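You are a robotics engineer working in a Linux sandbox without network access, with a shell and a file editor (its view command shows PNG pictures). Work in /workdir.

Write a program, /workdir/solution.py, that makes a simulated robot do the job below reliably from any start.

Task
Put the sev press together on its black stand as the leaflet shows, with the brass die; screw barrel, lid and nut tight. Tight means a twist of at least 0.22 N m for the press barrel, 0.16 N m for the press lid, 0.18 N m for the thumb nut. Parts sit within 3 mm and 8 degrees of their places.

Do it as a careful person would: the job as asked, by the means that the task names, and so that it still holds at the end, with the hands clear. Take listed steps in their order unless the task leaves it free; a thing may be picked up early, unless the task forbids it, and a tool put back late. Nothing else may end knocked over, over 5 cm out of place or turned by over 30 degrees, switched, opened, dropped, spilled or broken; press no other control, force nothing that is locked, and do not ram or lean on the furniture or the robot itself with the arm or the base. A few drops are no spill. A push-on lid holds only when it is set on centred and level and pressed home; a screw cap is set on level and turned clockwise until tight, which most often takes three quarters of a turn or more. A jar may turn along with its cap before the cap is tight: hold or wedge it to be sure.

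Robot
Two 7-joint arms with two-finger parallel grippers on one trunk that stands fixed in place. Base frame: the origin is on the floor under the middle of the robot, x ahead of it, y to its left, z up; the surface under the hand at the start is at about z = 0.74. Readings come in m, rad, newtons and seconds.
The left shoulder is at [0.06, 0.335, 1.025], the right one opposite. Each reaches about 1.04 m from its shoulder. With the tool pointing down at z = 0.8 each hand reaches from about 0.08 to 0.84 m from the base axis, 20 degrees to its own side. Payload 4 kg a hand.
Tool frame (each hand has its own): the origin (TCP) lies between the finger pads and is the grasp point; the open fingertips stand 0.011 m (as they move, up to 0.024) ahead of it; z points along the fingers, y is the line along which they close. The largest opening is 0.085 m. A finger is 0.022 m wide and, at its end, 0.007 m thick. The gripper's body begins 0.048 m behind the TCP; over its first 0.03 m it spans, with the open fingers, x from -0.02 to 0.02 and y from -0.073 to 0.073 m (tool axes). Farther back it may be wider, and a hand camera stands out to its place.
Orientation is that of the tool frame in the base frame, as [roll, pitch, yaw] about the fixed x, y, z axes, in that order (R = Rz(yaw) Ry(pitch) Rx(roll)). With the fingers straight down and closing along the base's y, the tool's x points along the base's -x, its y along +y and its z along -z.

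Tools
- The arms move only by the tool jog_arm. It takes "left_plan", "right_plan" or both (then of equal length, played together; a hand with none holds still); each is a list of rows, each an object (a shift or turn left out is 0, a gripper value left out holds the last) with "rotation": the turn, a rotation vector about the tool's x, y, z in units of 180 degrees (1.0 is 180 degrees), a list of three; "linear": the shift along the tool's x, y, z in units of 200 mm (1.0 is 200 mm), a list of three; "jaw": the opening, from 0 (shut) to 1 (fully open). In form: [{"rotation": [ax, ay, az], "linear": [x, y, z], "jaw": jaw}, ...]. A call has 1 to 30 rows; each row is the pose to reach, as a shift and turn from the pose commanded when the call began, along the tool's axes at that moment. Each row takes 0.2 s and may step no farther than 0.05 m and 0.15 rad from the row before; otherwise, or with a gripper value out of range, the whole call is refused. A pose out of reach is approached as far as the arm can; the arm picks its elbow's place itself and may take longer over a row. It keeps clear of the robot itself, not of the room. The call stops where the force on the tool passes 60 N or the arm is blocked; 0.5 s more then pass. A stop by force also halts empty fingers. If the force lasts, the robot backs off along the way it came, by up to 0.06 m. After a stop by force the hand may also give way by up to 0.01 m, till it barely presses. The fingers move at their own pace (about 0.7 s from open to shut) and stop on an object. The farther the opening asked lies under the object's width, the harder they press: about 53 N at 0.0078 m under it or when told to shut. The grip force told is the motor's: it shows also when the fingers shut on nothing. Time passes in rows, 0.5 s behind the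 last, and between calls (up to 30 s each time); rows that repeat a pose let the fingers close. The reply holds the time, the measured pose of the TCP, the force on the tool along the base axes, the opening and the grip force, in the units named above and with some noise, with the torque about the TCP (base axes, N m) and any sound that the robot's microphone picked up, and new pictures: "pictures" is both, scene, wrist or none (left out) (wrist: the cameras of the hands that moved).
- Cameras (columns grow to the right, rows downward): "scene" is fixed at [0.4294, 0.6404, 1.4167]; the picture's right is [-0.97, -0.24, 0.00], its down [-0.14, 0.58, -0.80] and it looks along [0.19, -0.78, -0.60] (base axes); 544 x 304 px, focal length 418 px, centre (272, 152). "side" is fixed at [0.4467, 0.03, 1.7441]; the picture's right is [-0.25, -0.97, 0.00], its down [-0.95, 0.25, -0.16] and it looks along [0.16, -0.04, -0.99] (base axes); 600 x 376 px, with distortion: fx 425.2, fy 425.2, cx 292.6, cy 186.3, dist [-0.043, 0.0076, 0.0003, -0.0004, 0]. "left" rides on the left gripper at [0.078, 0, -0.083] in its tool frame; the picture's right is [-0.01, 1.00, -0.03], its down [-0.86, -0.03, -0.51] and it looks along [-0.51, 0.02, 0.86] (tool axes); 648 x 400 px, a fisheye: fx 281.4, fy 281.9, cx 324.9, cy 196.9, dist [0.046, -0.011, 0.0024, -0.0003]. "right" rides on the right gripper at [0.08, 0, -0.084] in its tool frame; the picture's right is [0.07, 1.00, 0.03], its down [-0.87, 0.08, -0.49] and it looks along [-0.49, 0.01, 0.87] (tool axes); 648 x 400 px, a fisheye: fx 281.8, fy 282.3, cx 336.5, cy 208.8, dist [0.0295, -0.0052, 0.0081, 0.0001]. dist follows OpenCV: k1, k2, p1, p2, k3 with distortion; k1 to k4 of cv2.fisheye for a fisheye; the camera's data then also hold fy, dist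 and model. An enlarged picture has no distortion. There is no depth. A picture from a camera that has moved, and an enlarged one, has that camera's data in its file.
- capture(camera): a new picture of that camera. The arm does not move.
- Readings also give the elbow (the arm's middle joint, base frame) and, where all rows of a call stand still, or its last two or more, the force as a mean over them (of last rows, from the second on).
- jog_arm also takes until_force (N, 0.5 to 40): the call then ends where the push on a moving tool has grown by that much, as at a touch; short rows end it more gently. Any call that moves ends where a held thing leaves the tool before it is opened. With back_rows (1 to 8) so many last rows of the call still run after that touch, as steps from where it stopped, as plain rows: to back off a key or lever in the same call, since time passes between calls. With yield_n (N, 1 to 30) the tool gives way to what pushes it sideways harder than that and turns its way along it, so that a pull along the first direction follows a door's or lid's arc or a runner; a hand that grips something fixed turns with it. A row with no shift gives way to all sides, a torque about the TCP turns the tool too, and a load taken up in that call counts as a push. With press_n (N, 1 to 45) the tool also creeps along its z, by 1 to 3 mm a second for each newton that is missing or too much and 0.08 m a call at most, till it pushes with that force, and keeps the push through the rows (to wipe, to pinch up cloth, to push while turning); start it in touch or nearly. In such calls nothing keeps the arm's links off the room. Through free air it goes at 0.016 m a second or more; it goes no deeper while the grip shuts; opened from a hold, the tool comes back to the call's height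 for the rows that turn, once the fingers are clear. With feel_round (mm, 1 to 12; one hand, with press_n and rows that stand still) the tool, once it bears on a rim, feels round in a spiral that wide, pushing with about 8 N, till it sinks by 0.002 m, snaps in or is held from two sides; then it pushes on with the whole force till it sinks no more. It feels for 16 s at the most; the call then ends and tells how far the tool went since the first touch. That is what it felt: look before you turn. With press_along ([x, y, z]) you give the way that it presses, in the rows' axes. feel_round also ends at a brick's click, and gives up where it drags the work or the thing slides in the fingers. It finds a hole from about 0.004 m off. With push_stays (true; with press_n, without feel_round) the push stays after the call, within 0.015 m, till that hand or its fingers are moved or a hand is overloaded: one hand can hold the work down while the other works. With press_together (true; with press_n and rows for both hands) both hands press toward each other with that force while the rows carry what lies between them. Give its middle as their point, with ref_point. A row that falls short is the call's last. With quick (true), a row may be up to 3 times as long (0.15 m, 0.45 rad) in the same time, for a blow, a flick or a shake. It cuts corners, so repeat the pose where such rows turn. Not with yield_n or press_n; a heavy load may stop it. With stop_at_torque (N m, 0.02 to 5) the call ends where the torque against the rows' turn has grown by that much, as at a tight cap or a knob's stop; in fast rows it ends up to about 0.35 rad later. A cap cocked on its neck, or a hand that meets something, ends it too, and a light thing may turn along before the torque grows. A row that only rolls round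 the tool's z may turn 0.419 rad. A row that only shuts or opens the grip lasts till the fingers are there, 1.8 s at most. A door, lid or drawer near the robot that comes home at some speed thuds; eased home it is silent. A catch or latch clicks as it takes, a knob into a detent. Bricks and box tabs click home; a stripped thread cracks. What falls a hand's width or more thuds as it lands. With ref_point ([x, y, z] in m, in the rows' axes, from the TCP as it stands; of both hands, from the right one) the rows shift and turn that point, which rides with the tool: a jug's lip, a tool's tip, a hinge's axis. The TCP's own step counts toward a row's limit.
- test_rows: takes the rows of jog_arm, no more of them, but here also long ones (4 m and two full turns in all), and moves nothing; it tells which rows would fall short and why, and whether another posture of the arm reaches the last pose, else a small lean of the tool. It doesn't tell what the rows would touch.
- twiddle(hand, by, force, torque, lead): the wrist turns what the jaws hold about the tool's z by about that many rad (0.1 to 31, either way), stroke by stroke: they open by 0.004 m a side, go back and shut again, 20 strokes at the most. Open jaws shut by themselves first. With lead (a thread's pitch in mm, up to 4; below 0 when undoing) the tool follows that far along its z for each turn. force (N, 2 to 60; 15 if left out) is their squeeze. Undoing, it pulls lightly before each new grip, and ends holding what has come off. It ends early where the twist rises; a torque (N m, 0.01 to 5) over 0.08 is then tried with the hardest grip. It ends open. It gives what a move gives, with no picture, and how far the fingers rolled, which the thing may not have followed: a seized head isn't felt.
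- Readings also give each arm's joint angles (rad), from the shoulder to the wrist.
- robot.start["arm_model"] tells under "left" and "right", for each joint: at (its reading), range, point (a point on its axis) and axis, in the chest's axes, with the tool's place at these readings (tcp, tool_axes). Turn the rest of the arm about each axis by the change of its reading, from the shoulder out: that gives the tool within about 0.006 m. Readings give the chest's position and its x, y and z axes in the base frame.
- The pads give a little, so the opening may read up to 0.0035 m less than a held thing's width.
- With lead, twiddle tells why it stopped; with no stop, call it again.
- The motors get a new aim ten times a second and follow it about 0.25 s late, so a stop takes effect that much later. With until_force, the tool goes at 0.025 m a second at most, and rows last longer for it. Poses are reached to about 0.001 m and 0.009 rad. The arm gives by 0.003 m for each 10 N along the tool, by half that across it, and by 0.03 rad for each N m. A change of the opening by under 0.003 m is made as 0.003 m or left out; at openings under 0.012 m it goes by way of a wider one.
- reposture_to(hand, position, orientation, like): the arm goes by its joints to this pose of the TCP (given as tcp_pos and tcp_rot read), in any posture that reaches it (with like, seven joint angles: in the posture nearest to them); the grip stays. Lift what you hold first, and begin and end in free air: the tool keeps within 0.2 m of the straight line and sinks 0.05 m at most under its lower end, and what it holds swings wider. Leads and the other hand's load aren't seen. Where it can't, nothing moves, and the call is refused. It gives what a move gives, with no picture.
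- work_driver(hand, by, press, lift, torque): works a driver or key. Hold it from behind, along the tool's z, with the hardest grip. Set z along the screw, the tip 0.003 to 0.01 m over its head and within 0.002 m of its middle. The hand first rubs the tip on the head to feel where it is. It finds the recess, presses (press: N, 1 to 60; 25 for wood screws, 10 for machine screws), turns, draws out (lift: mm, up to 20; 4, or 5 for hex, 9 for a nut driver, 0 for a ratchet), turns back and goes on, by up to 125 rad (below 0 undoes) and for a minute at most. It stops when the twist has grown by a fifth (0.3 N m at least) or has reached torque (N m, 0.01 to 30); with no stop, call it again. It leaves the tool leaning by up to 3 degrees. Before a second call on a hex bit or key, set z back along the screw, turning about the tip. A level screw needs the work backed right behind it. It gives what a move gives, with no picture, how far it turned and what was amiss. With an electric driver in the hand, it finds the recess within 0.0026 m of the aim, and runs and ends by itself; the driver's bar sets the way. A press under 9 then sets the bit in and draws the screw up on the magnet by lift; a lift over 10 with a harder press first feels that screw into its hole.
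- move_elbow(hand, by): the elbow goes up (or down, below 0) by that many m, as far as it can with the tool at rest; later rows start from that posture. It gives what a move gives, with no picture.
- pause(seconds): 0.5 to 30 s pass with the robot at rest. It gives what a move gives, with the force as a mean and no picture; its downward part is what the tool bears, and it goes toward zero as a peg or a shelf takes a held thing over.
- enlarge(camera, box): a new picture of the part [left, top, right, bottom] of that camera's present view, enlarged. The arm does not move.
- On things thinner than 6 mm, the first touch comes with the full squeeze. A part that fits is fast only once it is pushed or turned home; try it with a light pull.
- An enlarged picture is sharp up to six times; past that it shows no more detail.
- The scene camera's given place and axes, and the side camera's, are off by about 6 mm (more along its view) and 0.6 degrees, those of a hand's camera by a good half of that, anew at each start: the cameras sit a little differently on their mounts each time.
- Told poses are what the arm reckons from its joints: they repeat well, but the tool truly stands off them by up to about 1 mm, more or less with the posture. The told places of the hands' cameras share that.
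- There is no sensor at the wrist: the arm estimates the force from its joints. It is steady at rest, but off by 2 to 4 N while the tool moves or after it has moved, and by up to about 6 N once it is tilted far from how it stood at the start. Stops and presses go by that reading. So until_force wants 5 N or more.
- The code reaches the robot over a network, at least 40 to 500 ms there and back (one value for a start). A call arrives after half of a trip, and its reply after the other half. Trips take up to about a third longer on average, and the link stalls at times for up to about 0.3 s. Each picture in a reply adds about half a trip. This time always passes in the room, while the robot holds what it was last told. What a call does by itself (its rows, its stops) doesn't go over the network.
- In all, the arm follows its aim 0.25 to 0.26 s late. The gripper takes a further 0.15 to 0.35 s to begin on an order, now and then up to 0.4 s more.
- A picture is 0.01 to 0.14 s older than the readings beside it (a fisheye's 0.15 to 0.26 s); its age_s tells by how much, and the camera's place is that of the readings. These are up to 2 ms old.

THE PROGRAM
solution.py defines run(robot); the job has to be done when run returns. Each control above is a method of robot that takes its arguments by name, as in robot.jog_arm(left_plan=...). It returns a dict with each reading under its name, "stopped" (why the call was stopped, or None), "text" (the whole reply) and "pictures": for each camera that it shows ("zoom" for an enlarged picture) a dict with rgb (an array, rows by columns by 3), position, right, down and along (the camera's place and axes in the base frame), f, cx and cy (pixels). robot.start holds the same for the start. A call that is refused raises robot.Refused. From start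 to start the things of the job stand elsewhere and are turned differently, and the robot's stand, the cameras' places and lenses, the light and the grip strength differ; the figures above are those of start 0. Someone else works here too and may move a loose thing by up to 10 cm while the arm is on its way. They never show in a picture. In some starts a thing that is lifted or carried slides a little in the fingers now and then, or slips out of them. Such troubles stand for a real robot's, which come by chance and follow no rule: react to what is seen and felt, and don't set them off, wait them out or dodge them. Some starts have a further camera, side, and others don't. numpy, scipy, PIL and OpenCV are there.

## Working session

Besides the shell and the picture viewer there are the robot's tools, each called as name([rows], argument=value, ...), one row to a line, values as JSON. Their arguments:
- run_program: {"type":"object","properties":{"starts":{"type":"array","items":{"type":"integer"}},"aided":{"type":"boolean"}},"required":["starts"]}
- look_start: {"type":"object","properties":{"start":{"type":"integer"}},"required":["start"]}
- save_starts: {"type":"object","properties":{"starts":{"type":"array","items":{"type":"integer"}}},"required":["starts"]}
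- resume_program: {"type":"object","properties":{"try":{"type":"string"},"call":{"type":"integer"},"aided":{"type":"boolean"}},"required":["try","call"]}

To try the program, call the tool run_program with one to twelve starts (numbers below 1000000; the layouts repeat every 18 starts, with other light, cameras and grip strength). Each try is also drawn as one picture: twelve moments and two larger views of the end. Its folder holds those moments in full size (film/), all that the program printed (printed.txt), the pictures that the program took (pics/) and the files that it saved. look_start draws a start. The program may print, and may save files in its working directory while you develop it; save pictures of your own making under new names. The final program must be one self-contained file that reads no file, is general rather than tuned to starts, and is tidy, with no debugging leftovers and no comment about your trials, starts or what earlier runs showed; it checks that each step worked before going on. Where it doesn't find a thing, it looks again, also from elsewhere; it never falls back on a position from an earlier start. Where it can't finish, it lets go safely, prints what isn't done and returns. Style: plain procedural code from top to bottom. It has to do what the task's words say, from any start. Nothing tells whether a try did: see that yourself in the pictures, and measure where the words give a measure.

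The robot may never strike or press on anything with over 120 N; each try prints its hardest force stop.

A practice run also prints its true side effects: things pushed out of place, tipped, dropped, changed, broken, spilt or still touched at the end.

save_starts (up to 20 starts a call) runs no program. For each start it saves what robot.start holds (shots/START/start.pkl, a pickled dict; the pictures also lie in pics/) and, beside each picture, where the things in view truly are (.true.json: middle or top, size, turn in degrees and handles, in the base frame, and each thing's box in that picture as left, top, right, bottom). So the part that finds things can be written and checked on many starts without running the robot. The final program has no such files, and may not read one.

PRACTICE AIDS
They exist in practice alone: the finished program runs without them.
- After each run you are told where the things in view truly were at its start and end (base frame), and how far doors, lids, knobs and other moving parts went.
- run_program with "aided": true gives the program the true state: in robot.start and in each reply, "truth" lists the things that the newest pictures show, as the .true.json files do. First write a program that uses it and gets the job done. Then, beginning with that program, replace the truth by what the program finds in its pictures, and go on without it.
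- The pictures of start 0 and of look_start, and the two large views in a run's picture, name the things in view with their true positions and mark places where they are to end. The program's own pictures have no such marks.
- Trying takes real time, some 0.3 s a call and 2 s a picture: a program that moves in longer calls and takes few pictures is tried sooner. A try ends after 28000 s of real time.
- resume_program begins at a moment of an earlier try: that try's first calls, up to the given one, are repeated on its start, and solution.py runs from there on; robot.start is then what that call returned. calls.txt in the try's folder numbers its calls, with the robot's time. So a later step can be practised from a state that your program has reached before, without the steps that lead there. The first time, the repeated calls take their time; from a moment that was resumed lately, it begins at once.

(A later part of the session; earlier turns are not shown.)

```bash
cd /workdir && cat src/h_steps.py
```

```text
# ---------------------------------------------------------------- taking parts and setting them down

def settle(hand, pose, point=np.zeros(3)):
    """Goes to a pose nearby, and corrects it till a point that rides with the tool is in its place."""
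    wanted = placed(pose, point)
    for _ in range(4):
        if move(hand, pose, pose, step=0.02)["stopped"]:
            raise Trouble(f"the {hand} arm was stopped: {S.read['stopped']}")
        place, turn = tool(hand)
        miss = wanted - place - turn @ point
        if np.linalg.norm(miss) < 0.0004:
            break
        pose = shifted(pose, np.clip(miss, -0.003, 0.003))
    note("settle", _, miss * 1000)


def lower(hand, by, step=0.002):
    """Goes straight down, no farther than the first touch."""
    return move(hand, shifted(pose_of(hand), -UP * by), step=step, until_force=7)["stopped"]


def reach_for(hand, part, pose):
    """Brings the open fingers round a part, after a last look from just above it. Returns the part as seen then."""
    name = part.name
    travel(hand, shifted(pose, UP * HOVER), open_gap(name))
    view = close_view(hand, middle_of(part), max(part.stance[2:]) / 2 + 0.014)
    seen = locate([view], name, part.place, part.turn, 0.005, [0.003, 0.003, 0.0003, 0.002, 0.002, 0.02])
    seen.stance, seen.floor = part.stance, part.floor
    note("last look", name, seen.score, (seen.place - part.place) * 1000)
    if seen.score < 0.7 * PARTS[name].sure:
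        raise Trouble(f"the {name} is no longer where it was")
    twist = wrap(twist_of(seen.turn) - twist_of(part.turn))
    settle(hand, shifted(grasp_pose(seen, pose[3] + twist, *pose[4:]), UP * 0.02))
    if lower(hand, 0.028, 0.001) if is_thin(part) else lower(hand, 0.02, 0.004):
        left = tool(hand)[0][2] - pose[2]
        note("  touched", left, S.read[hand + "_ft_force"])
        move(hand, shifted(pose_of(hand), UP * (0.0002 if is_thin(part) else 0.0007)))
        if left > 0.004:
            raise Trouble(f"the fingers met something on their way to the {name}")
    return seen


def load_view(hand):
    hold, (place, turn) = S.holds[hand], tool(hand)
    return close_view(hand, place + turn @ hold.middle, span_of(hold.name) / 2 + 0.02)


def see_load(hand, views, reach, twists):
    """How a part seems to lie in the fingers, in views that the hand took wherever it was."""
    hold, (place, turn) = S.holds[hand], tool(hand)
    for view in views:
        carried = turn @ view.tool[1].T
        view.eye, view.axes, view.tool = place + carried @ (view.eye - view.tool[0]), carried @ view.axes, (place, turn)
    foot, own = load_at(hold, place, turn)
    if hold.name == "buffer":
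        own = own * [gap_of(hand) / PARTS["buffer"].width, 1.01, 1]
    part = locate(views, hold.name, foot, own, reach, [0.002, 0.002, 0.0007, 0.002, 0.002, 0.015], twists, frame=turn[:, [2, 0, 1]])
    seen = hold_of(part, place, turn)
    seen.score = part.score
    return seen


def along_sight(hand, seen, expected, doubt):
    """Shifts a seen point in depth, which a camera tells poorly, to suit what is expected along each base axis."""
    sight = (seen - camera_on(hand)) / np.linalg.norm(seen - camera_on(hand))
    effect, miss = (tool(hand)[1] @ vector / doubt for vector in (sight, expected - seen))
    return seen + sight * (effect @ miss) / (effect @ effect + 0.004 ** -2)


def take(hand, part, pose):
    kind = PARTS[part.name]
    S.tried.append(pose)
    part = reach_for(hand, part, pose)
    gap = grip(hand, kind.width - kind.squeeze)
    if part.name != "buffer" and not -0.0045 < gap - kind.width < 0.003:
        raise Trouble(f"the fingers did not close on the {part.name}")
    hold = S.holds[hand] = hold_of(part, *tool(hand))
    hold.middle[1] = OFF_CENTRE.get(part.name, 0)
    hold.seen = see_load(hand, [load_view(hand)], 0.004, [0])
    note("  first", hold.seen.score, (hold.seen.middle - hold.middle) * 1000, hold.seen.lean - hold.lean, gap, S.read[hand + "_grip_force"])
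    if hold.seen.score > 0.8 * kind.sure:
        hold.middle = along_sight(hand, hold.seen.middle, hold.middle, [0.0015, 0.0015, 0.0004])
    else:
        hold.seen.middle, hold.seen.lean = hold.middle, hold.lean


def check_load(hand, views):
    """Makes sure that a part is still in the fingers, and allows for how it has slid."""
    hold = S.holds[hand]
    seen, slid = see_load(hand, views, 0.003, [0]), see_load(hand, views, 0.014, np.linspace(-0.4, 0.4, 21))
    note("load", hold.name, seen.score, slid.score, gap_of(hand), S.read[hand + "_grip_force"])
    if slid.score > seen.score + 0.1:
        seen = slid
    if seen.score < 0.6 * max(hold.seen.score, PARTS[hold.name].sure):
        raise Trouble(f"the {hold.name} does not show in the fingers")
    pads, swing = UP * (tip(gap_of(hand)) - 0.012), seen.lean - hold.seen.lean
    expected = pads + tilted(-swing) @ (hold.seen.middle - pads)
    note("  raw change", (seen.middle - hold.seen.middle) * 1000, swing)
    seen.middle = along_sight(hand, seen.middle, expected, [0.001, 0.001, 0.003])
    note("  change", (seen.middle - hold.seen.middle) * 1000, swing)
    hold.middle, hold.lean, hold.seen = hold.middle + seen.middle - hold.seen.middle, hold.lean + swing, seen
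    note("  mid", tool(hand)[0] + tool(hand)[1] @ hold.middle)
    return hold


def release(hand, gap):
    """Opens the fingers and lifts them off a part."""
    grip(hand, gap)
    S.holds.pop(hand, None)
    move(hand, within_reach(hand, shifted(pose_of(hand), UP * HOVER)), step=0.015)


def set_down(hand):
    """Lays the held part on a free spot of the table."""
    hold = S.holds[hand]
    ends = [shifted(pose, UP * 0.02) for cost, pose in sorted(ends_on_table(hand, hold), key=lambda end: end[0]) if cost < np.inf]
    end = next((end for end in ends if can_follow(hand, route(hand, pose_of(hand), end, riding(hand, hold.gap)))), None)
    note("set down", hold.name, end)
    if end is None:
        raise Trouble(f"there is no place to lay the {hold.name} down")
    travel(hand, end)
    lower(hand, 0.032)
    release(hand, hold.gap)
    move(hand, within_reach(hand, shifted(pose_of(hand), UP * 0.15)))


def snatch(part):
    """Pinches a part that lies awkwardly, and draws it out. Returns the hand that has it."""
    for cost, hand, start, pose, width in rough_grasps(part)[:40]:
        points, way = hand_points(width + 0.012), steps(start, [pose], 0.005)
        note("snatch", part.name, hand, cost, pose, width, clearance(start, points))
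        if clearance(start, points) > 0.004 and can_pass(hand, start, way, points):
            S.tried.append(pose)
            travel(hand, start, width + 0.012)
            play({hand: way}, until_force=7)
            note("  at", (tool(hand)[0] - pose[:3]) * 1000, bool(S.read["stopped"]))
            gap = grip(hand, width * (0.7 if part.name in ("ring", "buffer") else 0.2))
            S.holds[hand] = hold_of(part, *tool(hand))
            S.holds[hand].gap = max(width, gap) + 0.012
            note("  gap", gap, S.read[hand + "_grip_force"])
            move(hand, shifted(pose_of(hand), UP * 0.002), start, step=0.005, until_force=20)
            return hand
    raise Lost(f"there is no way to take the {part.name}")


def foot_height(hand):
    return load_at(S.holds[hand], *tool(hand))[0][2] - S.axis[hand][2]


def downward(hand):
    return (-S.aim[hand][1][2]).tolist()


def aim_point(hand, name):
    """The point of the table under the neck, die, barrel or stud that is to take a part."""
    guide, axis = PARTS[name].guide, S.axis[hand]
    if not guide:
        return np.r_[(axis + S.fitted.place)[:2] / 2, axis[2]]
    foot = axis + UP * (NECK if guide == "neck" else PARTS.get(guide, PARTS["plunger"]).home)
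    view = close_view(hand, foot + UP * height_of(guide), 0.02 if guide == "stud" else 0.036)
    fit = locate([view], guide, foot, LEVEL, 0.004, [0.002, 0.002, 0.0002, 0.001, 0.001, 0.001])
    note("aim", guide, fit.score, (fit.place - foot) * 1000)
    return np.r_[fit.place[:2], axis[2]] if fit.score > 0.35 else axis


def turn_onto_square(hand, centre):
    """Turns the handle under a light push till it sinks over the plunger's square. Tells whether it did."""
    home = PARTS["handle"].home
    for _ in range(8):
        if foot_height(hand) < home + 0.011:
            lower(hand, foot_height(hand) - home)
            return True
        way = [swung(pose_of(hand), centre, -SIDE[hand] * 0.05 * k) for k in range(1, 6)]
        play({hand: way}, press_n=6, press_along=downward(hand))
        note("square", foot_height(hand), S.read["stopped"])
    move(hand, shifted(pose_of(hand), UP * 0.002))
    play({hand: [swung(pose_of(hand), centre, SIDE[hand] * 0.1 * k) for k in range(1, 21)]})
    return False


def turn_along_stand(hand):
    """Turns the held handle as nearly along the stand as the arm allows."""
    pose, centre = pose_of(hand), load_at(S.holds[hand], *tool(hand))[0]
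    angles = [angle for angle in np.arange(-2, 2, 0.03) if strain(hand, swung(shifted(pose, UP * HOVER), centre, angle)) < 1.2]
    angle = min(angles, key=lambda angle: abs(np.sin(pose[3] + angle - S.long_side)) + 0.03 * abs(angle), default=0)
    play({hand: [swung(pose, centre, part) for part in np.linspace(0, angle, 20)]})


def feel_down(hand, centre, end):
    """Lets the held part down to a height, trying a little to each side where it catches. Tells whether it got there."""
    name = S.holds[hand].name
    kind, middle = PARTS[name], pose_of(hand)
    for tries, nudge in enumerate(NUDGES):
        lower(hand, foot_height(hand) - end + 0.012 * bool(kind.pitch))
        note("down", name, tries, foot_height(hand), bool(S.read["stopped"]), S.read[hand + "_ft_force"])
        doubt = 0.001 * tries + (0.006 if name in ("barrel", "plunger", "buffer") else 0.0022)
        if foot_height(hand) < end + min(doubt, max((kind.entry - end) / 2, 0.0022)):
            return True
        if name == "handle" and foot_height(hand) < kind.entry - 0.008 and turn_onto_square(hand, centre):
            return True
        move(hand, shifted(pose_of(hand), UP * 0.003))
        middle[2:] = pose_of(hand)[2:]
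        move(hand, shifted(middle, nudge))
    return False


def ease_to_middle(hand, name):
    """Eases a part that may hang askew to the middle, from two sides, so that it falls home."""
    kind, axis = PARTS[name], S.axis[hand]
    width = kind.width + 2 * OFF_CENTRE.get(name, 0) + 0.0006
    for swing in (0.75, -0.75):
        poses = [pads_on(axis, axis[2] + kind.home + kind.corner, width, bearing(hand, axis) + swing, lean) for lean in (0.2, 0.35, 0.5)]
        pose = min(poses, key=lambda pose: strain(hand, shifted(pose, UP * HOVER)) + pose[4])
        travel(hand, shifted(pose, UP * HOVER), 0.08)
        settle(hand, shifted(pose, UP * 0.022))
        if not lower(hand, 0.022, 0.004):
            grip(hand, width)
            aside = 0.0012 * axes(*pose[3:])[:, 1]
            move(hand, *(shifted(pose_of(hand), aside * sign) for sign in (1, -1, 0)), step=0.0005)
        release(hand, max(gap_of(hand), 0.066))


def slide_on(hand, heading):
    """Brings the held part over the press and lets it down till it rests there."""
    hold = S.holds[hand]
    name, kind = hold.name, PARTS[hold.name]
    above, aside = UP * (kind.entry + HOVER), spin(heading) @ [-0.042, SIDE[hand] * 0.026, 0]
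    for _ in range(3):
        travel(hand, within_reach(hand, upright_at(hold, S.axis[hand] + above + aside, heading)))
        centre, first = aim_point(hand, name), load_view(hand)
        pose = upright_at(hold, centre + above, heading)
        move(hand, pose, pose, step=0.03)
        check_load(hand, [first, load_view(hand)])
        settle(hand, upright_at(hold, centre + UP * (kind.entry + 0.005), heading), load_at(hold, np.zeros(3), LEVEL)[0])
        if feel_down(hand, centre, kind.rest + LET_FALL.get(name, 0)):
            return
        move(hand, shifted(pose_of(hand), UP * (kind.entry + HOVER - foot_height(hand))), step=0.01)
    raise Trouble(f"the {name} would not go on")


def on_press(hand, name):
    """Looks for a part on the press. Returns it with its height, or None."""
    kind, axis = PARTS[name], S.axis[hand]
    top = axis + UP * (kind.rest + height_of(name))
    radius = {"barrel": 0.055, "plunger": 0.03}.get(name, span_of(name) / 2 + 0.016)
    park(OTHER[hand])
    views = look_closely(hand, top, radius, max(kind.entry + axis[2] - top[2], 0) + 0.17)
    shape, askew, caught = ("stud", 0.002, []) if name == "plunger" else (name, 0.05, [kind.entry])
    twists = np.arange(0, np.pi, 0.03) if name == "handle" else [0]
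    fits = [locate(views, shape, axis + UP * height, LEVEL, 0.005, [0.003, 0.003, 0.003, askew, askew, 0.03], twists)
            for height in np.r_[kind.home:kind.rest + (0.021 if name == "handle" else 0.009):0.003, caught]]
    part = max(fits, key=lambda fit: fit.score)
    part.name, part.floor, part.height = name, part.place[2], part.place[2] - axis[2]
    part.stance = next(stance for stance in LOOKS[name][1][::-1] if stance[0] == 0)
    note("on press", name, part.score, (part.place - axis) * 1000, np.arccos(part.turn[2, 2]), twist_of(part.turn))
    if part.score < (0.6 if name in ("barrel", "washer") else kind.sure):
        return None
    if name == "handle":
        S.handle = twist_of(part.turn) + QUARTER
    return part


def seated(hand, part, height):
    return part and part.height < height + 0.0025 and apart(part.place, S.axis[hand]) < 0.003 and part.turn[2, 2] > np.cos(0.1)


def eased_on_press(hand, name):
    """A part as it sits on the press, eased to the middle if need be, or None."""
    part = on_press(hand, name)
    if name in ("die", "ring", "plunger") and not seated(hand, part, PARTS[name].rest):
        ease_to_middle(hand, name)
        part = on_press(hand, name)
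    return part


# ---------------------------------------------------------------- screwing

TIGHT = {"barrel": 0.22, "lid": 0.16, "nut": 0.18}   # N m


def steady_handle(hand):
    """Grips the handle by its end and turns it along the stand."""
    axis = S.axis[hand] + UP * (PARTS["handle"].home + 0.009)
    now, wanted = (min((line, line + np.pi), key=lambda way: SIDE[hand] * np.sin(way)) for line in (S.handle, S.long_side))
    pose = pads_on(axis - toward(now) * 0.047, 0, 0.022, outward(hand, axis, now), 1.1)
    travel(hand, shifted(pose, UP * HOVER - toward(now) * 0.01), 0.04)
    settle(hand, pose)
    if not 0.0175 < grip(hand, 0.016) < 0.026:
        raise Trouble("the fingers did not close on the handle")
    play({hand: [swung(pose_of(hand), axis, angle) for angle in np.linspace(0, wrap(wanted - now), 16)]})
    S.handle = wanted


def best_stroke(hand, part):
    """The headings between which the hand swings, and its lean."""
    points, other = hand_points(open_gap(part.name)), OTHER[hand]
    other_hand = cKDTree(placed(pose_of(other), hand_points(gap_of(other))))
    headings, strokes = bearing(hand, part.place) + OFF_BEARING, []
    for lean in (0.35, 0.5, 0.65):
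        poses = [grasp_pose(part, heading, lean) for heading in headings]
        costs = [strain(hand, pose) + crowding(clearance(pose, points[points[:, 2] < -0.07]))
                 + crowding(other_hand.query(placed(pose, points[points[:, 2] < -0.02]))[0].min() - 0.015) for pose in poses]
        strokes += [(max(costs[k:k + span + 1]) - 0.25 * span + abs(lean - 0.5), headings[k + span], headings[k], lean)
                    for span in range(3, 11) for k in range(len(headings) - span)]
    note("stroke", np.array(min(strokes)))
    if min(strokes)[0] == np.inf:
        raise Trouble(f"there is no room to turn the {part.name}")
    return min(strokes)[1:]


def twist_on(hand, centre):
    """The torque on a hand about the upright line through a centre."""
    return (S.read[hand + "_torque"] + np.cross(tool(hand)[0] - centre, S.read[hand + "_ft_force"]))[2]


def resists(hand, part, enough):
    """Tries to turn a freshly gripped part in small steps, over which the torque reading hardly drifts."""
    def twist():
        own, other = (twist_on(which, part.place) for which in (hand, OTHER[hand]))
        return (own - other) / 2 if part.name == "nut" else own   # the other hand holds against the nut

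    twists = [twist()]
    while len(twists) < 8 and min(twists[-2:]) < twists[0] + enough:
        move(hand, swung(pose_of(hand), part.place, -0.018))
        twists.append(twist())
    note("twists", np.array(twists) - twists[0], S.read[hand + "_grip_force"])
    return min(twists[-2:]) > twists[0] + enough


def screw(hand, part):
    """Turns a part clockwise, stroke by stroke, till it has proved tight twice running."""
    name, kind = part.name, PARTS[part.name]
    first, last, lean = best_stroke(hand, part)
    left = max((kind.rest if part.height > kind.rest - 0.0025 else part.height) - kind.home, 0)
    part = reach_for(hand, part, grasp_pose(part, (first + last) / 2, lean))
    lead, turned, stopped, proofs = kind.pitch / (2 * np.pi), 0.0, False, 0

    def pose_at(heading, angle):
        return shifted(grasp_pose(part, heading, lean), -UP * min(angle * lead, left + 0.001))

    for _ in range(int(left / lead / (first - last)) + 18):
        play({hand: [pose_at(pose[3], turned) for pose in steps(pose_of(hand), [pose_at(first, turned)] * 2)]})
        overdue = turned - left / lead
        trying = stopped or overdue > 2
        if abs(grip(hand, kind.width - (0.012 if trying else 0.006)) - kind.width) > 0.004:
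            raise Trouble(f"the fingers did not close on the {name}")
        if name == "nut" and gap_of(OTHER[hand]) < 0.0175:
            raise Trouble("the handle has slipped out of the fingers")
        proofs = proofs + 1 if trying and resists(hand, part, TIGHT[name] + (0.08 if overdue > 14 else 0.14)) else 0
        if proofs == 2:
            release(hand, open_gap(name))
            return
        if not proofs:
            way = [pose_at(heading, turned + first - heading) for heading in np.linspace(pose_of(hand)[3], last, 18)[1:]]
            stopped = play({hand: way}, stop_at_torque=0.4)["stopped"]
            note("stroke", turned + first - pose_of(hand)[3], bool(stopped), S.read[hand + "_ft_force"], gap_of(hand))
        turned += first - pose_of(hand)[3]
        grip(hand, kind.width + 0.011)
    raise Trouble(f"the {name} did not come tight")
```

```bash
cd /workdir && cat src/i_job.py; cat exp/log.py; cat tools/ed.py; cat tools/res.py; cat tools/sum.sh tools/lg.sh
```

```text
# ---------------------------------------------------------------- the job

def measure_up(shift):
    """Finds the stand, and with its neck how each camera really sits. Tells whether that worked."""
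    found = find_stand(survey(shift))
    if not found:
        return False
    neck, S.long_side = found
    S.middle = neck[1]
    pad_views = {hand: close_view(hand, tool(hand)[0], 0.062) for hand in HANDS}
    fits = {}
    for hand in HANDS:
        park(OTHER[hand])
        views = []
        for swing, lean, distance, ahead in ((-1.5, 0.3, 0.26, 0), (-0.7, 0.7, 0.26, -0.03), (0, 0.5, 0.33, 0),
                                             (0, 0.1, 0.25, 0), (0.7, 0.7, 0.26, -0.03), (1.5, 0.3, 0.26, 0)):
            heading = bearing(hand, neck) + swing
            travel(hand, viewpoint(hand, neck + UP * distance + toward(heading) * ahead, heading, lean))
            views.append(close_view(hand, neck, 0.042))
        fits[hand] = fit_mount(pad_views[hand], views, neck)
        if not fits[hand]:
            return False
        note("mount", hand, fits[hand][0] * 1000, fits[hand][1])
    S.mount = {hand: fit[0] for hand, fit in fits.items()}
    S.axis = {hand: fit[1] - UP * NECK for hand, fit in fits.items()}
    S.stand = np.mean(list(S.axis.values()), 0)
    S.table = S.stand[2]
    return True


def shift_aside(part):
    """Moves a part to a free spot, and turns it toward its usual stance."""
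    way = plan(part, False) if lies_well(part) else None
    if way:
        take(way[0], part, way[1])
    set_down(way[0] if way else snatch(part))


def take_stock():
    """Tells the press's nut from others like it. Returns the parts that the growing press would hem in."""
    views = look_round(SURVEY_SHIFTS[0])
    found = {name: candidates(views, name, LOOKS[name][1][0]) for name in PARTS}
    kit = np.mean([S.stand] + [parts[0].place for name, parts in found.items() if parts and name != "nut"], 0)
    nuts = sorted((nut for nut in found["nut"] if nut.merit > 0.55 * found["nut"][0].merit),
                  key=lambda nut: np.linalg.norm(nut.place - kit))
    note("stock", *[np.array([part.merit for part in parts[:2]]).round(2) for parts in found.values()], *[nut.place for nut in nuts])
    while nuts and nuts[0].merit < PARTS["nut"].sure and inspect(nuts[0]).score < PARTS["nut"].sure:
        del nuts[0]
    found["nut"], S.decoys["nut"] = nuts, [nut.place for nut in nuts[1:]]
    hemmed = []
    for name in ("lid", "buffer", "handle", "nut"):
        for part in found[name][:1]:
            map_room(list(PARTS)[:list(PARTS).index(name)], part)
            if off_plate(part.place) < 0.1 and not any(cost < 1.8 and -0.01 < pose[4] < 0.8 for cost, _, pose in grasps(part)):
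                hemmed.append(name)
    note("hemmed", hemmed)
    return hemmed


def let_go():
    """Sets down whatever a hand still holds, and takes both out of the way."""
    for hand in list(S.holds):
        with suppress(Trouble, S.robot.Refused):
            set_down(hand)
    S.holds.clear()
    for hand in sorted(HANDS, key=lambda hand: -tool(hand)[0][2]):
        if gap_of(hand) < FULL_GAP - 0.005:
            grip(hand, gap_of(hand) + 0.022)
        for _ in range(3):
            with suppress(Trouble, S.robot.Refused):
                S.aim[hand] = tool(hand)
                park(hand, afresh=True)
                break


def set_on(hand, part, grasp, heading):
    """Takes a part and sets it on the press. Returns it as it sits there."""
    name = part.name
    take(hand, part, grasp)
    slide_on(hand, heading)
    if name == "handle":
        turn_along_stand(hand)
        S.handle = pose_of(hand)[3]
    release(hand, open_gap(name))
    map_room(S.built + [name], part)
    part = eased_on_press(hand, name)
    if not part:
        raise Trouble(f"the {name} did not stay on the press")
    return part


def fetch(name, disturbed):
    """Finds a part and brings it to the press. Returns the hand, and the part as it sits there."""
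    for _ in range(5):
        part = find(name)
        way = plan(part, True) if lies_well(part) and (stands(part) or name == "barrel") else None
        if way:
            break
        shift_aside(part)
    else:
        raise Lost(f"the {name} won't lie so that it can be set on")
    hand, grasp, end = way
    for last in S.built[-1:] * disturbed:
        if last not in TIGHT and not any(seated(which, on_press(which, last), PARTS[last].rest) for which in (hand, OTHER[hand])):
            S.built.pop()
            raise Trouble(f"the {last} has been knocked out of its place")
        park(OTHER[hand])
    return hand, set_on(hand, part, grasp, end[3])


def set_anew(hand, part):
    """Lifts a part that has caught on the press, and sets it on again."""
    headings = bearing(hand, S.stand) + OFF_BEARING
    if part.name == "handle":
        headings = outward(hand, S.stand, S.handle + np.array([0, np.pi]))
    grasp = min((grasp_pose(part, heading, PARTS[part.name].lean) for heading in headings),
                key=lambda pose: strain(hand, shifted(pose, UP * (PARTS[part.name].entry + HOVER - part.height))))
    return set_on(hand, part, grasp, grasp[3])


def tighten(hand, part):
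    """Screws a part tight. Returns it as it sits then."""
    name = part.name
    if name == "nut":
        park(hand)
        steady_handle(OTHER[hand])
    screw(hand, part)
    if name == "nut":
        let_go()
    part = on_press(hand, name)
    if not seated(hand, part, PARTS[name].home):
        raise Trouble(f"the {name} is not screwed home")
    return part


def fit_part(name, disturbed):
    """Fits a part. After a mishap, it may be on the press already."""
    part = None
    if disturbed:
        hand = HANDS[S.mishaps % 2]
        map_room(S.built + [name])
        part = eased_on_press(hand, name)
    if not part:
        hand, part = fetch(name, disturbed)
    if not seated(hand, part, PARTS[name].rest):
        part = set_anew(hand, part)
    if not seated(hand, part, PARTS[name].rest):
        raise Trouble(f"the {name} does not sit in its place")
    S.fitted = tighten(hand, part) if name in TIGHT else part
    S.built.append(name)


def assemble(hemmed, disturbed=False):
    """Moves the hemmed parts out, then fits all in their order. After a mishap it takes up the work again."""
    while len(S.built) < len(PARTS):
        try:
            if hemmed:
                shift_aside(find(hemmed.pop()))
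            else:
                fit_part(list(PARTS)[len(S.built)], disturbed)
            disturbed = False
        except (Trouble, S.robot.Refused) as trouble:
            note("TROUBLE", trouble)
            S.mishaps += 1
            if S.mishaps > 16:
                raise
            print(f"{trouble}; trying again")
            let_go()
            disturbed = True


def run(robot):
    begin(robot)
    try:
        for hand in HANDS:
            straighten(hand)
        if not any(measure_up(shift) for shift in SURVEY_SHIFTS):
            raise Lost("the stand is nowhere to be seen")
        assemble(take_stock())
        print("The press is together, with barrel, lid and nut tight.")
    except (Lost, Trouble, robot.Refused) as reason:
        print(f"Not done: {', '.join(name for name in PARTS if name not in S.built)} ({reason}).")
    let_go()


import pickle,time,traceback,os
_T0=time.time(); _N=[0,0]; _TRUTH={}; _ELB=[0,-99]
_NM={'fine sev die':'die','sealing ring':'ring','press barrel':'barrel','press plunger':'plunger','press lid':'lid','rubber buffer':'buffer','press handle':'handle','steel washer':'washer','thumb nut':'nut'}
def _f(x):
    if isinstance(x,np.ndarray): return '['+' '.join('%.4g'%round(float(v),4 if abs(x).max()<1.2 else 2) for v in x.ravel())+']'
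    if isinstance(x,(float,np.floating)): return '%.4g'%round(float(x),4)
    return str(x)
def note(*a):
    if str(a[0])=='test' and 'every row' in a[1]: return
    with open('log.txt','a') as f: f.write('c%d v%d t%d '%(_N[0],_N[1]-1,S.read['t'])+' '.join(map(_f,a))+'\n')
_call,_make_view,_run,_fit_part=call,make_view,run,fit_part
def call(name,**k):
    b={h:S.read[h+'_joint angles'] for h in HANDS}
    r=_call(name,**k); _N[0]+=1
    if name in('jog_arm','move_elbow','test_rows'):
        with open('moves.pkl','ab') as f: pickle.dump((_N[0],name,k,b,dict(S.aim),{x:r[x] for x in r if x not in('pictures','truth','arm_model')}),f)
    if 'truth' in r:
        _TRUTH.clear(); _TRUTH.update({_NM[t['name']]:t for t in r['truth'] or [] if t['name'] in _NM})
    if name in('jog_arm','reposture_to'):
        extra=[l[:110] for l in r['text'].split('\n') if l and not l.startswith(('left_','right_','chest','t:','left joints','right joints','stops so far','hardest')) and 'as much as was asked' not in l and 'torque grew' not in l and 'pics/' not in l and 'picture' not in l[:12]]
        if extra: note('   >>',extra)
        if S.axis and S.middle-r['right_elbow'][1]>.52 and _N[0]>_ELB[1]+40: note('   ELBOW',S.middle-r['right_elbow'][1],r['right_elbow']); _ELB[1]=_N[0]
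    return r
def make_view(hand,picture,held_at,gap):
    c=dict(picture); c['rgb']=cv2.imencode('.png',np.asarray(picture['rgb']),[cv2.IMWRITE_PNG_COMPRESSION,1])[1]
    c.update(hand=hand,tool=held_at,gap=gap,mount=S.mount[hand],call=_N[0],tag=[f.name for f in traceback.extract_stack()[-6:-1]],truth=dict(_TRUTH),built=list(S.built),hold=S.holds.get(hand),axis=dict(S.axis))
    with open('views.pkl','ab') as f: pickle.dump(c,f)
    _N[1]+=1
    n=list(PARTS)[min(len(S.built),8)]
    if n in _TRUTH and 'survey' not in c['tag'] and S.axis:
        t=(n,_TRUTH[n]['centre'],_TRUTH[n]['tilt'],_TRUTH[n]['yaw'])
        if t!=_ELB[0]: note('   true',*t)
        _ELB[0]=t
    return _make_view(hand,picture,held_at,gap)
_resists=resists
def resists(hand,part,e):
    centre=part.place
    def y(): return [(n[:3],_TRUTH[n]['yaw'],_TRUTH[n]['centre'][2]) for n in ('nut','plunger','handle') if n in _TRUTH]
    a=y(); o=twist_on(OTHER[hand],centre); r=_resists(hand,part,e)
    if len(S.built)==8: note('   nut',a,y(),'other',twist_on(OTHER[hand],centre)-o)
    return r
def debug_look(hand,text):
    note('  dbg',text); close_view(hand,tool(hand)[0]+tool(hand)[1][:,2]*0.02,0.045)
def fit_part(name,d):
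    note('=====',name,'real',round(time.time()-_T0),'cpu',round(time.process_time()))
    with open('state.pkl','ab') as f: pickle.dump((name,_N[0],{k:v for k,v in vars(S).items() if k in('shoulder','aim','mount','axis','built','decoys','table_tone','handle','table','stand','long_side','middle','fitted')}),f)
    if name==globals().get('_UNTIL'): raise Lost('dev end')
    _fit_part(name,d)
def run(robot):
    try: _run(robot)
    except Exception: print(traceback.format_exc()[-900:]); note('CRASH',traceback.format_exc())
    note('end real',round(time.time()-_T0),'cpu',round(time.process_time()))
import re
def sub(f,a,b):
    f='/workdir/src/'+[x for x in __import__('os').listdir('/workdir/src') if x.startswith(f+'_')][0] if len(f)==1 else f
    s=open(f).read(); assert s.count(a)==1,(f,s.count(a),a); open(f,'w').write(s.replace(a,b))
def setdef(name,text):
    import glob
    for f in glob.glob('/workdir/src/*.py'):
        s=open(f).read()
        m=re.search(r'^def '+name+r'\(.*?(?=\n\n\n|\n*\Z)',s,re.S|re.M)
        if m:
            t=text.strip('\n')
            if t: s=s[:m.start()]+t+s[m.end():]
            else: s=s[:m.start()].rstrip('\n')+s[m.end():]
            open(f,'w').write(s); return
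    raise KeyError(name)
"""python tools/res.py RUN PART body.py  -> builds solution.py that restores the state saved at PART and runs body()"""
import sys,pickle,base64,subprocess
run,part,body=sys.argv[1:4]
with open(f'/workdir/runs/{run}/state.pkl','rb') as f:
    while True:
        n,c,st=pickle.load(f)
        if n==part: break
open('/tmp/res.py','w').write(f'''
_ST=pickle.loads(__import__('base64').b64decode({base64.b64encode(pickle.dumps(st))!r}))
def _run(robot):
    S.robot,S.read=robot,robot.start
    S.wide,S.lying,S.holds={{}},{{}},{{}}
    S.tried,S.mishaps,S.decoys=[],0,{{n:[] for n in PARTS}}
    vars(S).update(_ST)
    r=call('jog_arm',left_plan=[{{}}],right_plan=[{{}}],pictures='wrist')
    _N[0]={sys.argv[4] if len(sys.argv)>4 else c}+1
    if {len(sys.argv)>4}: S.aim={{h:tool(h) for h in HANDS}}
    S.table_tone={{}}
    for h in HANDS: mark_table(wide_view(h,r))
    S.heights=np.zeros(GRID.shape[:2]); map_room(S.built)
    body()
def rest_of_job(disturbed=False):
    try:
        assemble([],disturbed)
    except (Lost,Trouble) as e: print('LOST',e)
    let_go()
'''+(open(body).read() if body!='-' else 'body=rest_of_job\n'))
subprocess.run(['/workdir/mk.sh','exp/log.py','/tmp/res.py'])
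print('state at call',c)
#!/bin/bash
for d in /workdir/runs/$1_*; do echo "## $(basename $d) $(tail -1 $d/log.txt)"; grep -E "TROUBLE|CRASH|SHORT|ELBOW|>>|hemmed \['|down [a-z]+ [1-9]|test " $d/log.txt | cut -c1-150 | head -${2:-14}; done
#!/bin/bash
# lg.sh RUN [from [to]]
f=/workdir/runs/$1/log.txt
if [ -n "$2" ]; then sed -n "/===== $2/,/===== ${3:-xxx}/p" $f; else cat $f; fi | grep -Ev "guess|settle|stroke .* False|mount scores|  mid |  first |straighten" | cut -c1-${W:-170}
```

```bash
cd /workdir && cat src/b_vision.py src/c_shapes.py
```

```text
# ---------------------------------------------------------------- pictures

def mounted(view, mount):
    """The place and axes of a view's camera, with a shift and turn on its bracket."""
    turn = view.tool[1]
    twist = turn @ Rotation.from_rotvec(mount[3:]).as_matrix() @ turn.T
    return view.told_eye + turn @ mount[:3], twist @ view.told_axes


def make_view(hand, picture, held_at, gap):
    view = SimpleNamespace(hand=hand, lens=picture, rgb=np.asarray(picture["rgb"]), tool=held_at)
    view.told_eye = np.array(picture["position"], float)
    view.told_axes = np.column_stack([picture[key] for key in ("right", "down", "along")])
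    view.eye, view.axes = mounted(view, S.mount[hand])
    view.tone = np.log(view.rgb.astype(np.float32) + 12)
    smooth = cv2.GaussianBlur(view.tone, (0, 0), 0.7 if "model" in picture else 1.2)
    view.du = cv2.Sobel(smooth, -1, 1, 0) / 8
    view.dv = cv2.Sobel(smooth, -1, 0, 1) / 8
    uu, vv, uv = (view.du ** 2).sum(2), (view.dv ** 2).sum(2), (view.du * view.dv).sum(2)
    view.slope = np.sqrt(uu + vv)
    view.grain = max(float(np.percentile(view.slope, 25)), 0.002)
    view.edges = {0: np.dstack([uu - vv, 2 * uv]) / (uu + vv + (5 * view.grain) ** 2)[..., None]}
    view.clear = np.ones_like(view.slope)
    for box in finger_boxes(gap):
        blank(view, held_at[0] + box_points(-box[0], *box, 0.02) @ held_at[1].T)
    return view


def blank(view, corners):
    """Marks what a convex thing covers in a view as hidden."""
    cv2.fillConvexPoly(view.clear, cv2.convexHull(np.clip(project(view, corners), -9000, 9000).astype(np.int32)), 0)


def project(view, points, camera=None):
    eye, turn = camera or (view.eye, view.axes)
    lens = view.lens
    local = (points - eye) @ turn
    if lens.get("model") == "fisheye":
        off = np.hypot(local[..., 0], local[..., 1]) + 1e-12
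        angle = np.arctan2(off, local[..., 2])
        scale = angle * np.polyval([*lens["dist"][::-1], 1], angle ** 2) / off
    else:
        scale = 1 / np.maximum(local[..., 2], 1e-4)
    focal = np.array([lens["f"], lens.get("fy", lens["f"])])
    return local[..., :2] * scale[..., None] * focal + [lens["cx"] - 0.5, lens["cy"] - 0.5]


def read_at(image, pixels, outside=0.0):
    """An image's values at a two-dimensional array of pixel places."""
    return cv2.remap(image, pixels.astype(np.float32), None, cv2.INTER_LINEAR,
                     borderMode=cv2.BORDER_CONSTANT, borderValue=(outside,) * 4)


def disc(radius):
    span = np.arange(-int(radius), int(radius) + 1)
    return (np.hypot(*np.meshgrid(span, span)) <= radius).astype(np.uint8)


def colour_against(view, ground):
    """How much lighter, redder and yellower than some ground each pixel is."""
    red, green, blue = cv2.split(cv2.GaussianBlur(view.tone, (0, 0), 0.6) - ground)
    return np.dstack([(red + green + blue) / 3, red - green, green - blue])


def mark_table(view):
    """Finds the bare table in a wide view, and every pixel's colour as against the table's."""
    calm = (cv2.GaussianBlur(view.slope, (0, 0), 0.8) < 2.5 * view.grain + 0.012).astype(np.uint8)
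    calm[view.rgb.max(2) < 25] = 0
    count, labels, stats, _ = cv2.connectedComponentsWithStats(cv2.erode(calm, disc(3)), connectivity=4)
    height, width = calm.shape
    middle = np.bincount(labels[:height * 3 // 4, width // 4:width * 3 // 4].ravel(), minlength=count)
    core = (labels == 1 + middle[1:].argmax()).astype(np.uint8)
    small = cv2.resize(np.dstack([view.tone, np.ones_like(view.slope)]) * core[..., None], None,
                       fx=0.25, fy=0.25, interpolation=cv2.INTER_AREA)
    spread = sum(cv2.GaussianBlur(small, (0, 0), size) * share for size, share in ((2, 1), (6, 0.03), (40, 0.001)))
    ground = cv2.resize(spread[..., :3] / (spread[..., 3:] + 1e-12), (width, height))
    S.table_tone[view.hand] = np.median(view.tone[core > 0], 0)
    view.colour, view.bare = colour_against(view, ground), cv2.dilate(core, disc(4.5)).astype(np.float32)


def wide_view(hand, reply):
    S.wide[hand] = make_view(hand, reply["pictures"][hand], tool(hand), gap_of(hand))
    return S.wide[hand]


def close_view(hand, point, radius):
    """An enlarged picture of what lies round a point."""
    wide, (place, turn) = S.wide[hand], tool(hand)
    as_then = wide.tool[0] + wide.tool[1] @ turn.T @ (point - place)
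    half = min(radius / np.linalg.norm(as_then - wide.eye) * wide.lens["f"], 190)
    middle = np.clip(project(wide, as_then), half, np.array(wide.rgb.shape[1::-1]) - half)
    reply = call("enlarge", camera=hand, box=[int(value) for value in np.r_[middle - half, middle + half]])
    view = make_view(hand, reply["pictures"]["zoom"], tool(hand), gap_of(hand))
    view.colour, view.bare = colour_against(view, S.table_tone[hand]), 0
    return view


def camera_on(hand):
    """Where a hand's camera is, in the tool's frame."""
    wide = S.wide[hand]
    return wide.tool[1].T @ (wide.eye - wide.tool[0])


def viewpoint(hand, eye, heading, lean):
    """The pose that brings a hand's camera to a place, or near it."""
    return within_reach(hand, np.r_[eye - axes(heading, lean) @ camera_on(hand), heading, lean, 0])


# ---------------------------------------------------------------- shapes, and fitting them to pictures
# Round things are given by their section: (radius, height above the foot) in mm.

SECTIONS = {
    "neck": [(18.9, 0), (26.2, 3.2)],
    "die": [(0, 0), (22.5, 0), (22.5, 11), (19.8, 11), (19.8, 2), (0, 2)],
    "ring": [(23.4, 0), (26.7, 0), (26.7, 8), (23.4, 8)],
    "barrel": [(28, 0), (30.4, -0.4), (30.4, 20.8), (25.4, 24.8), (25.4, 118.6), (22.5, 118.2), (22.5, 19), (28, 19)],
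    "plunger": [(0, 0), (21.6, 0), (21.6, 10.5), (5.9, 10.5), (5.9, 125), (4, 126), (4, 154), (3, 156), (0, 156)],
    "stud": [(0, 143), (4, 143), (4, 154.5), (3, 156), (0, 156)],
    "lid": [(26, 0), (29.4, 0), (29.4, 18), (6.7, 18), (6.7, 14), (26, 14)],
    "buffer": [(6.6, 1.4), (12.9, 1.1), (12.9, 12.9), (8, 14), (6.6, 12.6)],
    "washer": [(4.7, 0), (11.9, 0), (11.9, 2), (4.7, 2)],
    "nut": [(4.3, 0.8), (13.8, 0.9), (13.8, 11.1), (5, 12), (4.3, 11.2)],
}
# Other things are given by chains of straight edges, in mm. The pads are in the tool's frame.
CHAINS = {
    "handle": [[(11, 60, 14), (-11, 60, 14), (-11, -60, 14), (11, -60, 14), (11, 60, 14)],
               [(4.7, 4.7, 18), (-4.7, 4.7, 18), (-4.7, -4.7, 18), (4.7, -4.7, 18), (4.7, 4.7, 18)]],
    "rest": [[(20, 20, 3), (-20, 20, 3), (-20, -20, 3), (20, -20, 3), (20, 20, 3)],
             [(12, 3.8, 14), (17.6, 3.8, 14), (17.6, -3.8, 14), (12, -3.8, 14)],
             [(-12, 3.8, 14), (-17.6, 3.8, 14), (-17.6, -3.8, 14), (-12, -3.8, 14)]],
    "plate": [[(54, 69, 8), (-54, 69, 8), (-54, -69, 8), (54, -69, 8), (54, 69, 8)]],
    "pads": [np.multiply(chain, [1, side, 1]) for side in (1, -1) for chain in (
        [(11, 42.6, -26.2), (11, 49.4, -26.2), (11, 49.4, 11)], [(9.8, 42.6, 9.4), (9.8, 49.4, 9.4)],
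        [(11, 42.6, 11), (-11, 42.6, 11), (-11, 42.6, -26.2)])],
}
NECK = 0.079   # from the table up to the ledge in the neck
LOOSE = [0.004, 0.004, 0.004, 0.001, 0.001, 0.05]


def height_of(name):
    return max(corner[-1] for corner in SECTIONS.get(name) or CHAINS[name][-1]) / 1000


def outline(name, eye):
    """Points on those edges of a thing that show from the eye, and the edges' directions (its own frame)."""
    points, directions = [], []
    for chain in CHAINS.get(name, []):
        for start, end in zip(np.array(chain[:-1]) / 1000, np.array(chain[1:]) / 1000):
            share = np.linspace(0.15, 0.85, 10 + int(np.linalg.norm(end - start) / 0.005))[:, None]
            points.append(start + share * (end - start))
            directions.append((end - start) / np.linalg.norm(end - start) + 0 * share)
    if points:
        return np.vstack(points), np.vstack(directions)
    section = np.array(SECTIONS[name]) / 1000
    for (radius, height), (next_radius, next_height) in zip(section, np.roll(section, -1, 0)):
        if radius == 0:
            continue
        angle = np.linspace(0, 2 * np.pi, 24 + int(radius * 1200), endpoint=False)
        points.append(np.column_stack([radius * np.cos(angle), radius * np.sin(angle), height + 0 * angle]))
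        directions.append(np.column_stack([-np.sin(angle), np.cos(angle), 0 * angle]))
        if radius == next_radius and next_height > height + 0.01 and np.hypot(*eye[:2]) > max(2 * radius, 0.3 * abs(eye[2])):
            for sign in (1, -1):
                side = toward(np.arctan2(eye[1], eye[0]) + sign * np.arccos(radius / np.hypot(*eye[:2])))
                heights = np.arange(height + 0.002, next_height - 0.001, 0.003)[:, None]
                points.append(radius * side + heights * UP)
                directions.append(UP + 0 * heights)
    points, directions = np.vstack(points), np.vstack(directions)
    solid = cv2.fillPoly(np.zeros((900, 200), np.uint8), [np.round(section * 5000 + [0, 50]).astype(np.int32)], 255)
    rays = (eye - points) / np.linalg.norm(eye - points, axis=1)[:, None]
    ways = points[:, None] + rays[:, None] * np.arange(0.001, 0.12, 0.001)[:, None]
    cells = np.dstack([np.hypot(ways[..., 0], ways[..., 1]), ways[..., 2]]) * 5000 + [0, 50]
    shown = read_at(cv2.erode(solid, None), cells).max(1) < 128
    return points[shown], directions[shown]


def outline_in(view, name, place, turn):
    """A thing's outline in a view: points in its own frame, their pixels, and the edges' normals there."""
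    own, directions = outline(name, turn.T @ (view.eye - place))
    pixels = project(view, place + own @ turn.T)
    along = project(view, place + (own + directions * 1e-4) @ turn.T) - pixels
    normals = along[:, ::-1] * [1, -1] / (np.linalg.norm(along, axis=1)[:, None] + 1e-12)
    clear = read_at(view.clear, pixels[None])[0] > 0.5
    return own[clear], pixels[clear], normals[clear]


def edge_scores(view, name, place, turn, shifts, blur=0.0):
    """How well a thing's outline lies on the edges of a view (0 to 1), for each of some shifts."""
    own, _, normals = outline_in(view, name, place, turn)
    if len(own) < 12:
        return np.zeros(len(shifts))
    size = round(blur * view.lens["f"] / np.linalg.norm(place - view.eye))
    if size not in view.edges:
        crest = view.slope / (cv2.dilate(view.slope, disc(2)) + 1e-9)
        view.edges[size] = cv2.GaussianBlur(view.edges[0] * crest[..., None] ** 2, (0, 0), size)
    seen = read_at(view.edges[size], project(view, place + own @ turn.T + np.asarray(shifts)[:, None]))
    doubled = np.column_stack([normals[:, 0] ** 2 - normals[:, 1] ** 2, 2 * normals[:, 0] * normals[:, 1]])
    return (seen * doubled).sum(2).mean(1)


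def level_shifts(reach, spacing):
    ticks = np.arange(-round(reach / spacing), round(reach / spacing) + 1) * spacing
    return np.array([[x, y, 0] for x in ticks for y in ticks if np.hypot(x, y) <= reach * 1.01])


def nearest_edges(view, name, place, turn, window):
    """For each point of an outline, the strongest edge close by: point, pixel, normal and weight (1/px)."""
    own, pixels, normals = outline_in(view, name, place, turn)
    if not len(own):
        return own, pixels, normals, np.zeros(0)
    per_metre = view.lens["f"] / np.linalg.norm(place + own @ turn.T - view.eye, axis=1)
    share = np.linspace(-1, 1, 41)
    probes = pixels[:, None] + normals[:, None] * (np.maximum(window * per_metre, 1.5)[:, None] * share)[..., None]
    across = read_at(view.du, probes) * normals[:, None, :1] + read_at(view.dv, probes) * normals[:, None, 1:]
    strength = np.linalg.norm(across, axis=2) / view.grain
    peaks = (strength == ndimage.maximum_filter1d(strength, 3, axis=1)) & (abs(share) < 1)
    merit = peaks * strength / (strength + 8) * np.exp(-share ** 2)
    rows, best = np.arange(len(own)), merit.argmax(1)
    weights = np.clip((strength * peaks)[rows, best] / 6 - 0.3, 0, 1)
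    return own, probes[rows, best], normals, weights / np.maximum(per_metre * window / 4, 0.3)


def score_of(views, name, place, turn):
    """How well a thing fits some views. Views from different postures may disagree a little."""
    leeway = level_shifts(0.0015 * (np.linalg.norm(views[0].eye - views[-1].eye) > 0.01), 0.00025)
    shown = np.array([len(outline_in(view, name, place, turn)[0]) for view in views])
    whole = sum(len(outline(name, turn.T @ (view.eye - place))[0]) for view in views)
    scores = [edge_scores(view, name, place, turn, leeway @ view.axes.T).max() for view in views]
    return shown @ scores / max(shown.sum(), whole / 2)


def fit_shape(views, name, place, turn, slack, frame, windows):
    """Fits a thing's place and axes to the edges; slack is how far each shift and turn may well be off."""
    middle = UP * height_of(name) / 2

    def moved(change):
        new_turn = Rotation.from_rotvec(frame @ (change[3:] * slack[3:])).as_matrix() @ turn
        return place + frame @ (change[:3] * slack[:3]) + (turn - new_turn) @ middle, new_turn

    def misfit(change, found):
        new_place, new_turn = moved(change)
        off = np.concatenate([((project(view, new_place + own @ new_turn.T) - pixels) * normals).sum(1) * weights
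                              for view, (own, pixels, normals, weights) in zip(views, found)])
        return np.r_[0.4 * np.sign(off) * np.sqrt(np.log1p(off ** 2)), change]

    change = np.zeros(6)
    for window in windows:
        found = [nearest_edges(view, name, *moved(change), window) for view in views]
        change = least_squares(misfit, change, args=(found,), max_nfev=15).x
    place, turn = moved(change)
    return SimpleNamespace(name=name, place=place, turn=turn, score=score_of(views, name, place, turn))


def locate(views, name, place, turn, reach, slack, twists=(0,), depth=0.0, frame=LEVEL, seeds=4):
    """Searches for a thing along a frame's x and y, round its z, and in depth, and fits it."""
    spacing = max(reach / 10, 0.0004)
    sight = (views[0].eye - place) / np.linalg.norm(views[0].eye - place)
    shifts = np.vstack([level_shifts(reach, spacing) @ frame.T + sight * rise
                        for rise in np.arange(-depth, depth + 1e-6, 0.004)])
    middle = turn[:, 2] * height_of(name) / 2
    tries = [(place + middle - twist @ middle, twist @ turn)
             for twist in Rotation.from_rotvec(np.outer(twists, frame[:, 2])).as_matrix()]
    scores = np.array([sum(edge_scores(view, name, *start, shifts, spacing / 2) for view in views) for start in tries])
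    fits = []
    for _ in range(seeds):
        which, shift = np.unravel_index(scores.argmax(), scores.shape)
        fits.append(fit_shape(views, name, tries[which][0] + shifts[shift], tries[which][1], np.array(slack), frame,
                              (spacing + 0.0008, 0.001, 0.0006)))
        scores[:, np.linalg.norm(np.cross(shifts - shifts[shift], sight), axis=1) < 1.6 * spacing] = -np.inf
    return max(fits, key=lambda fit: fit.score)
```

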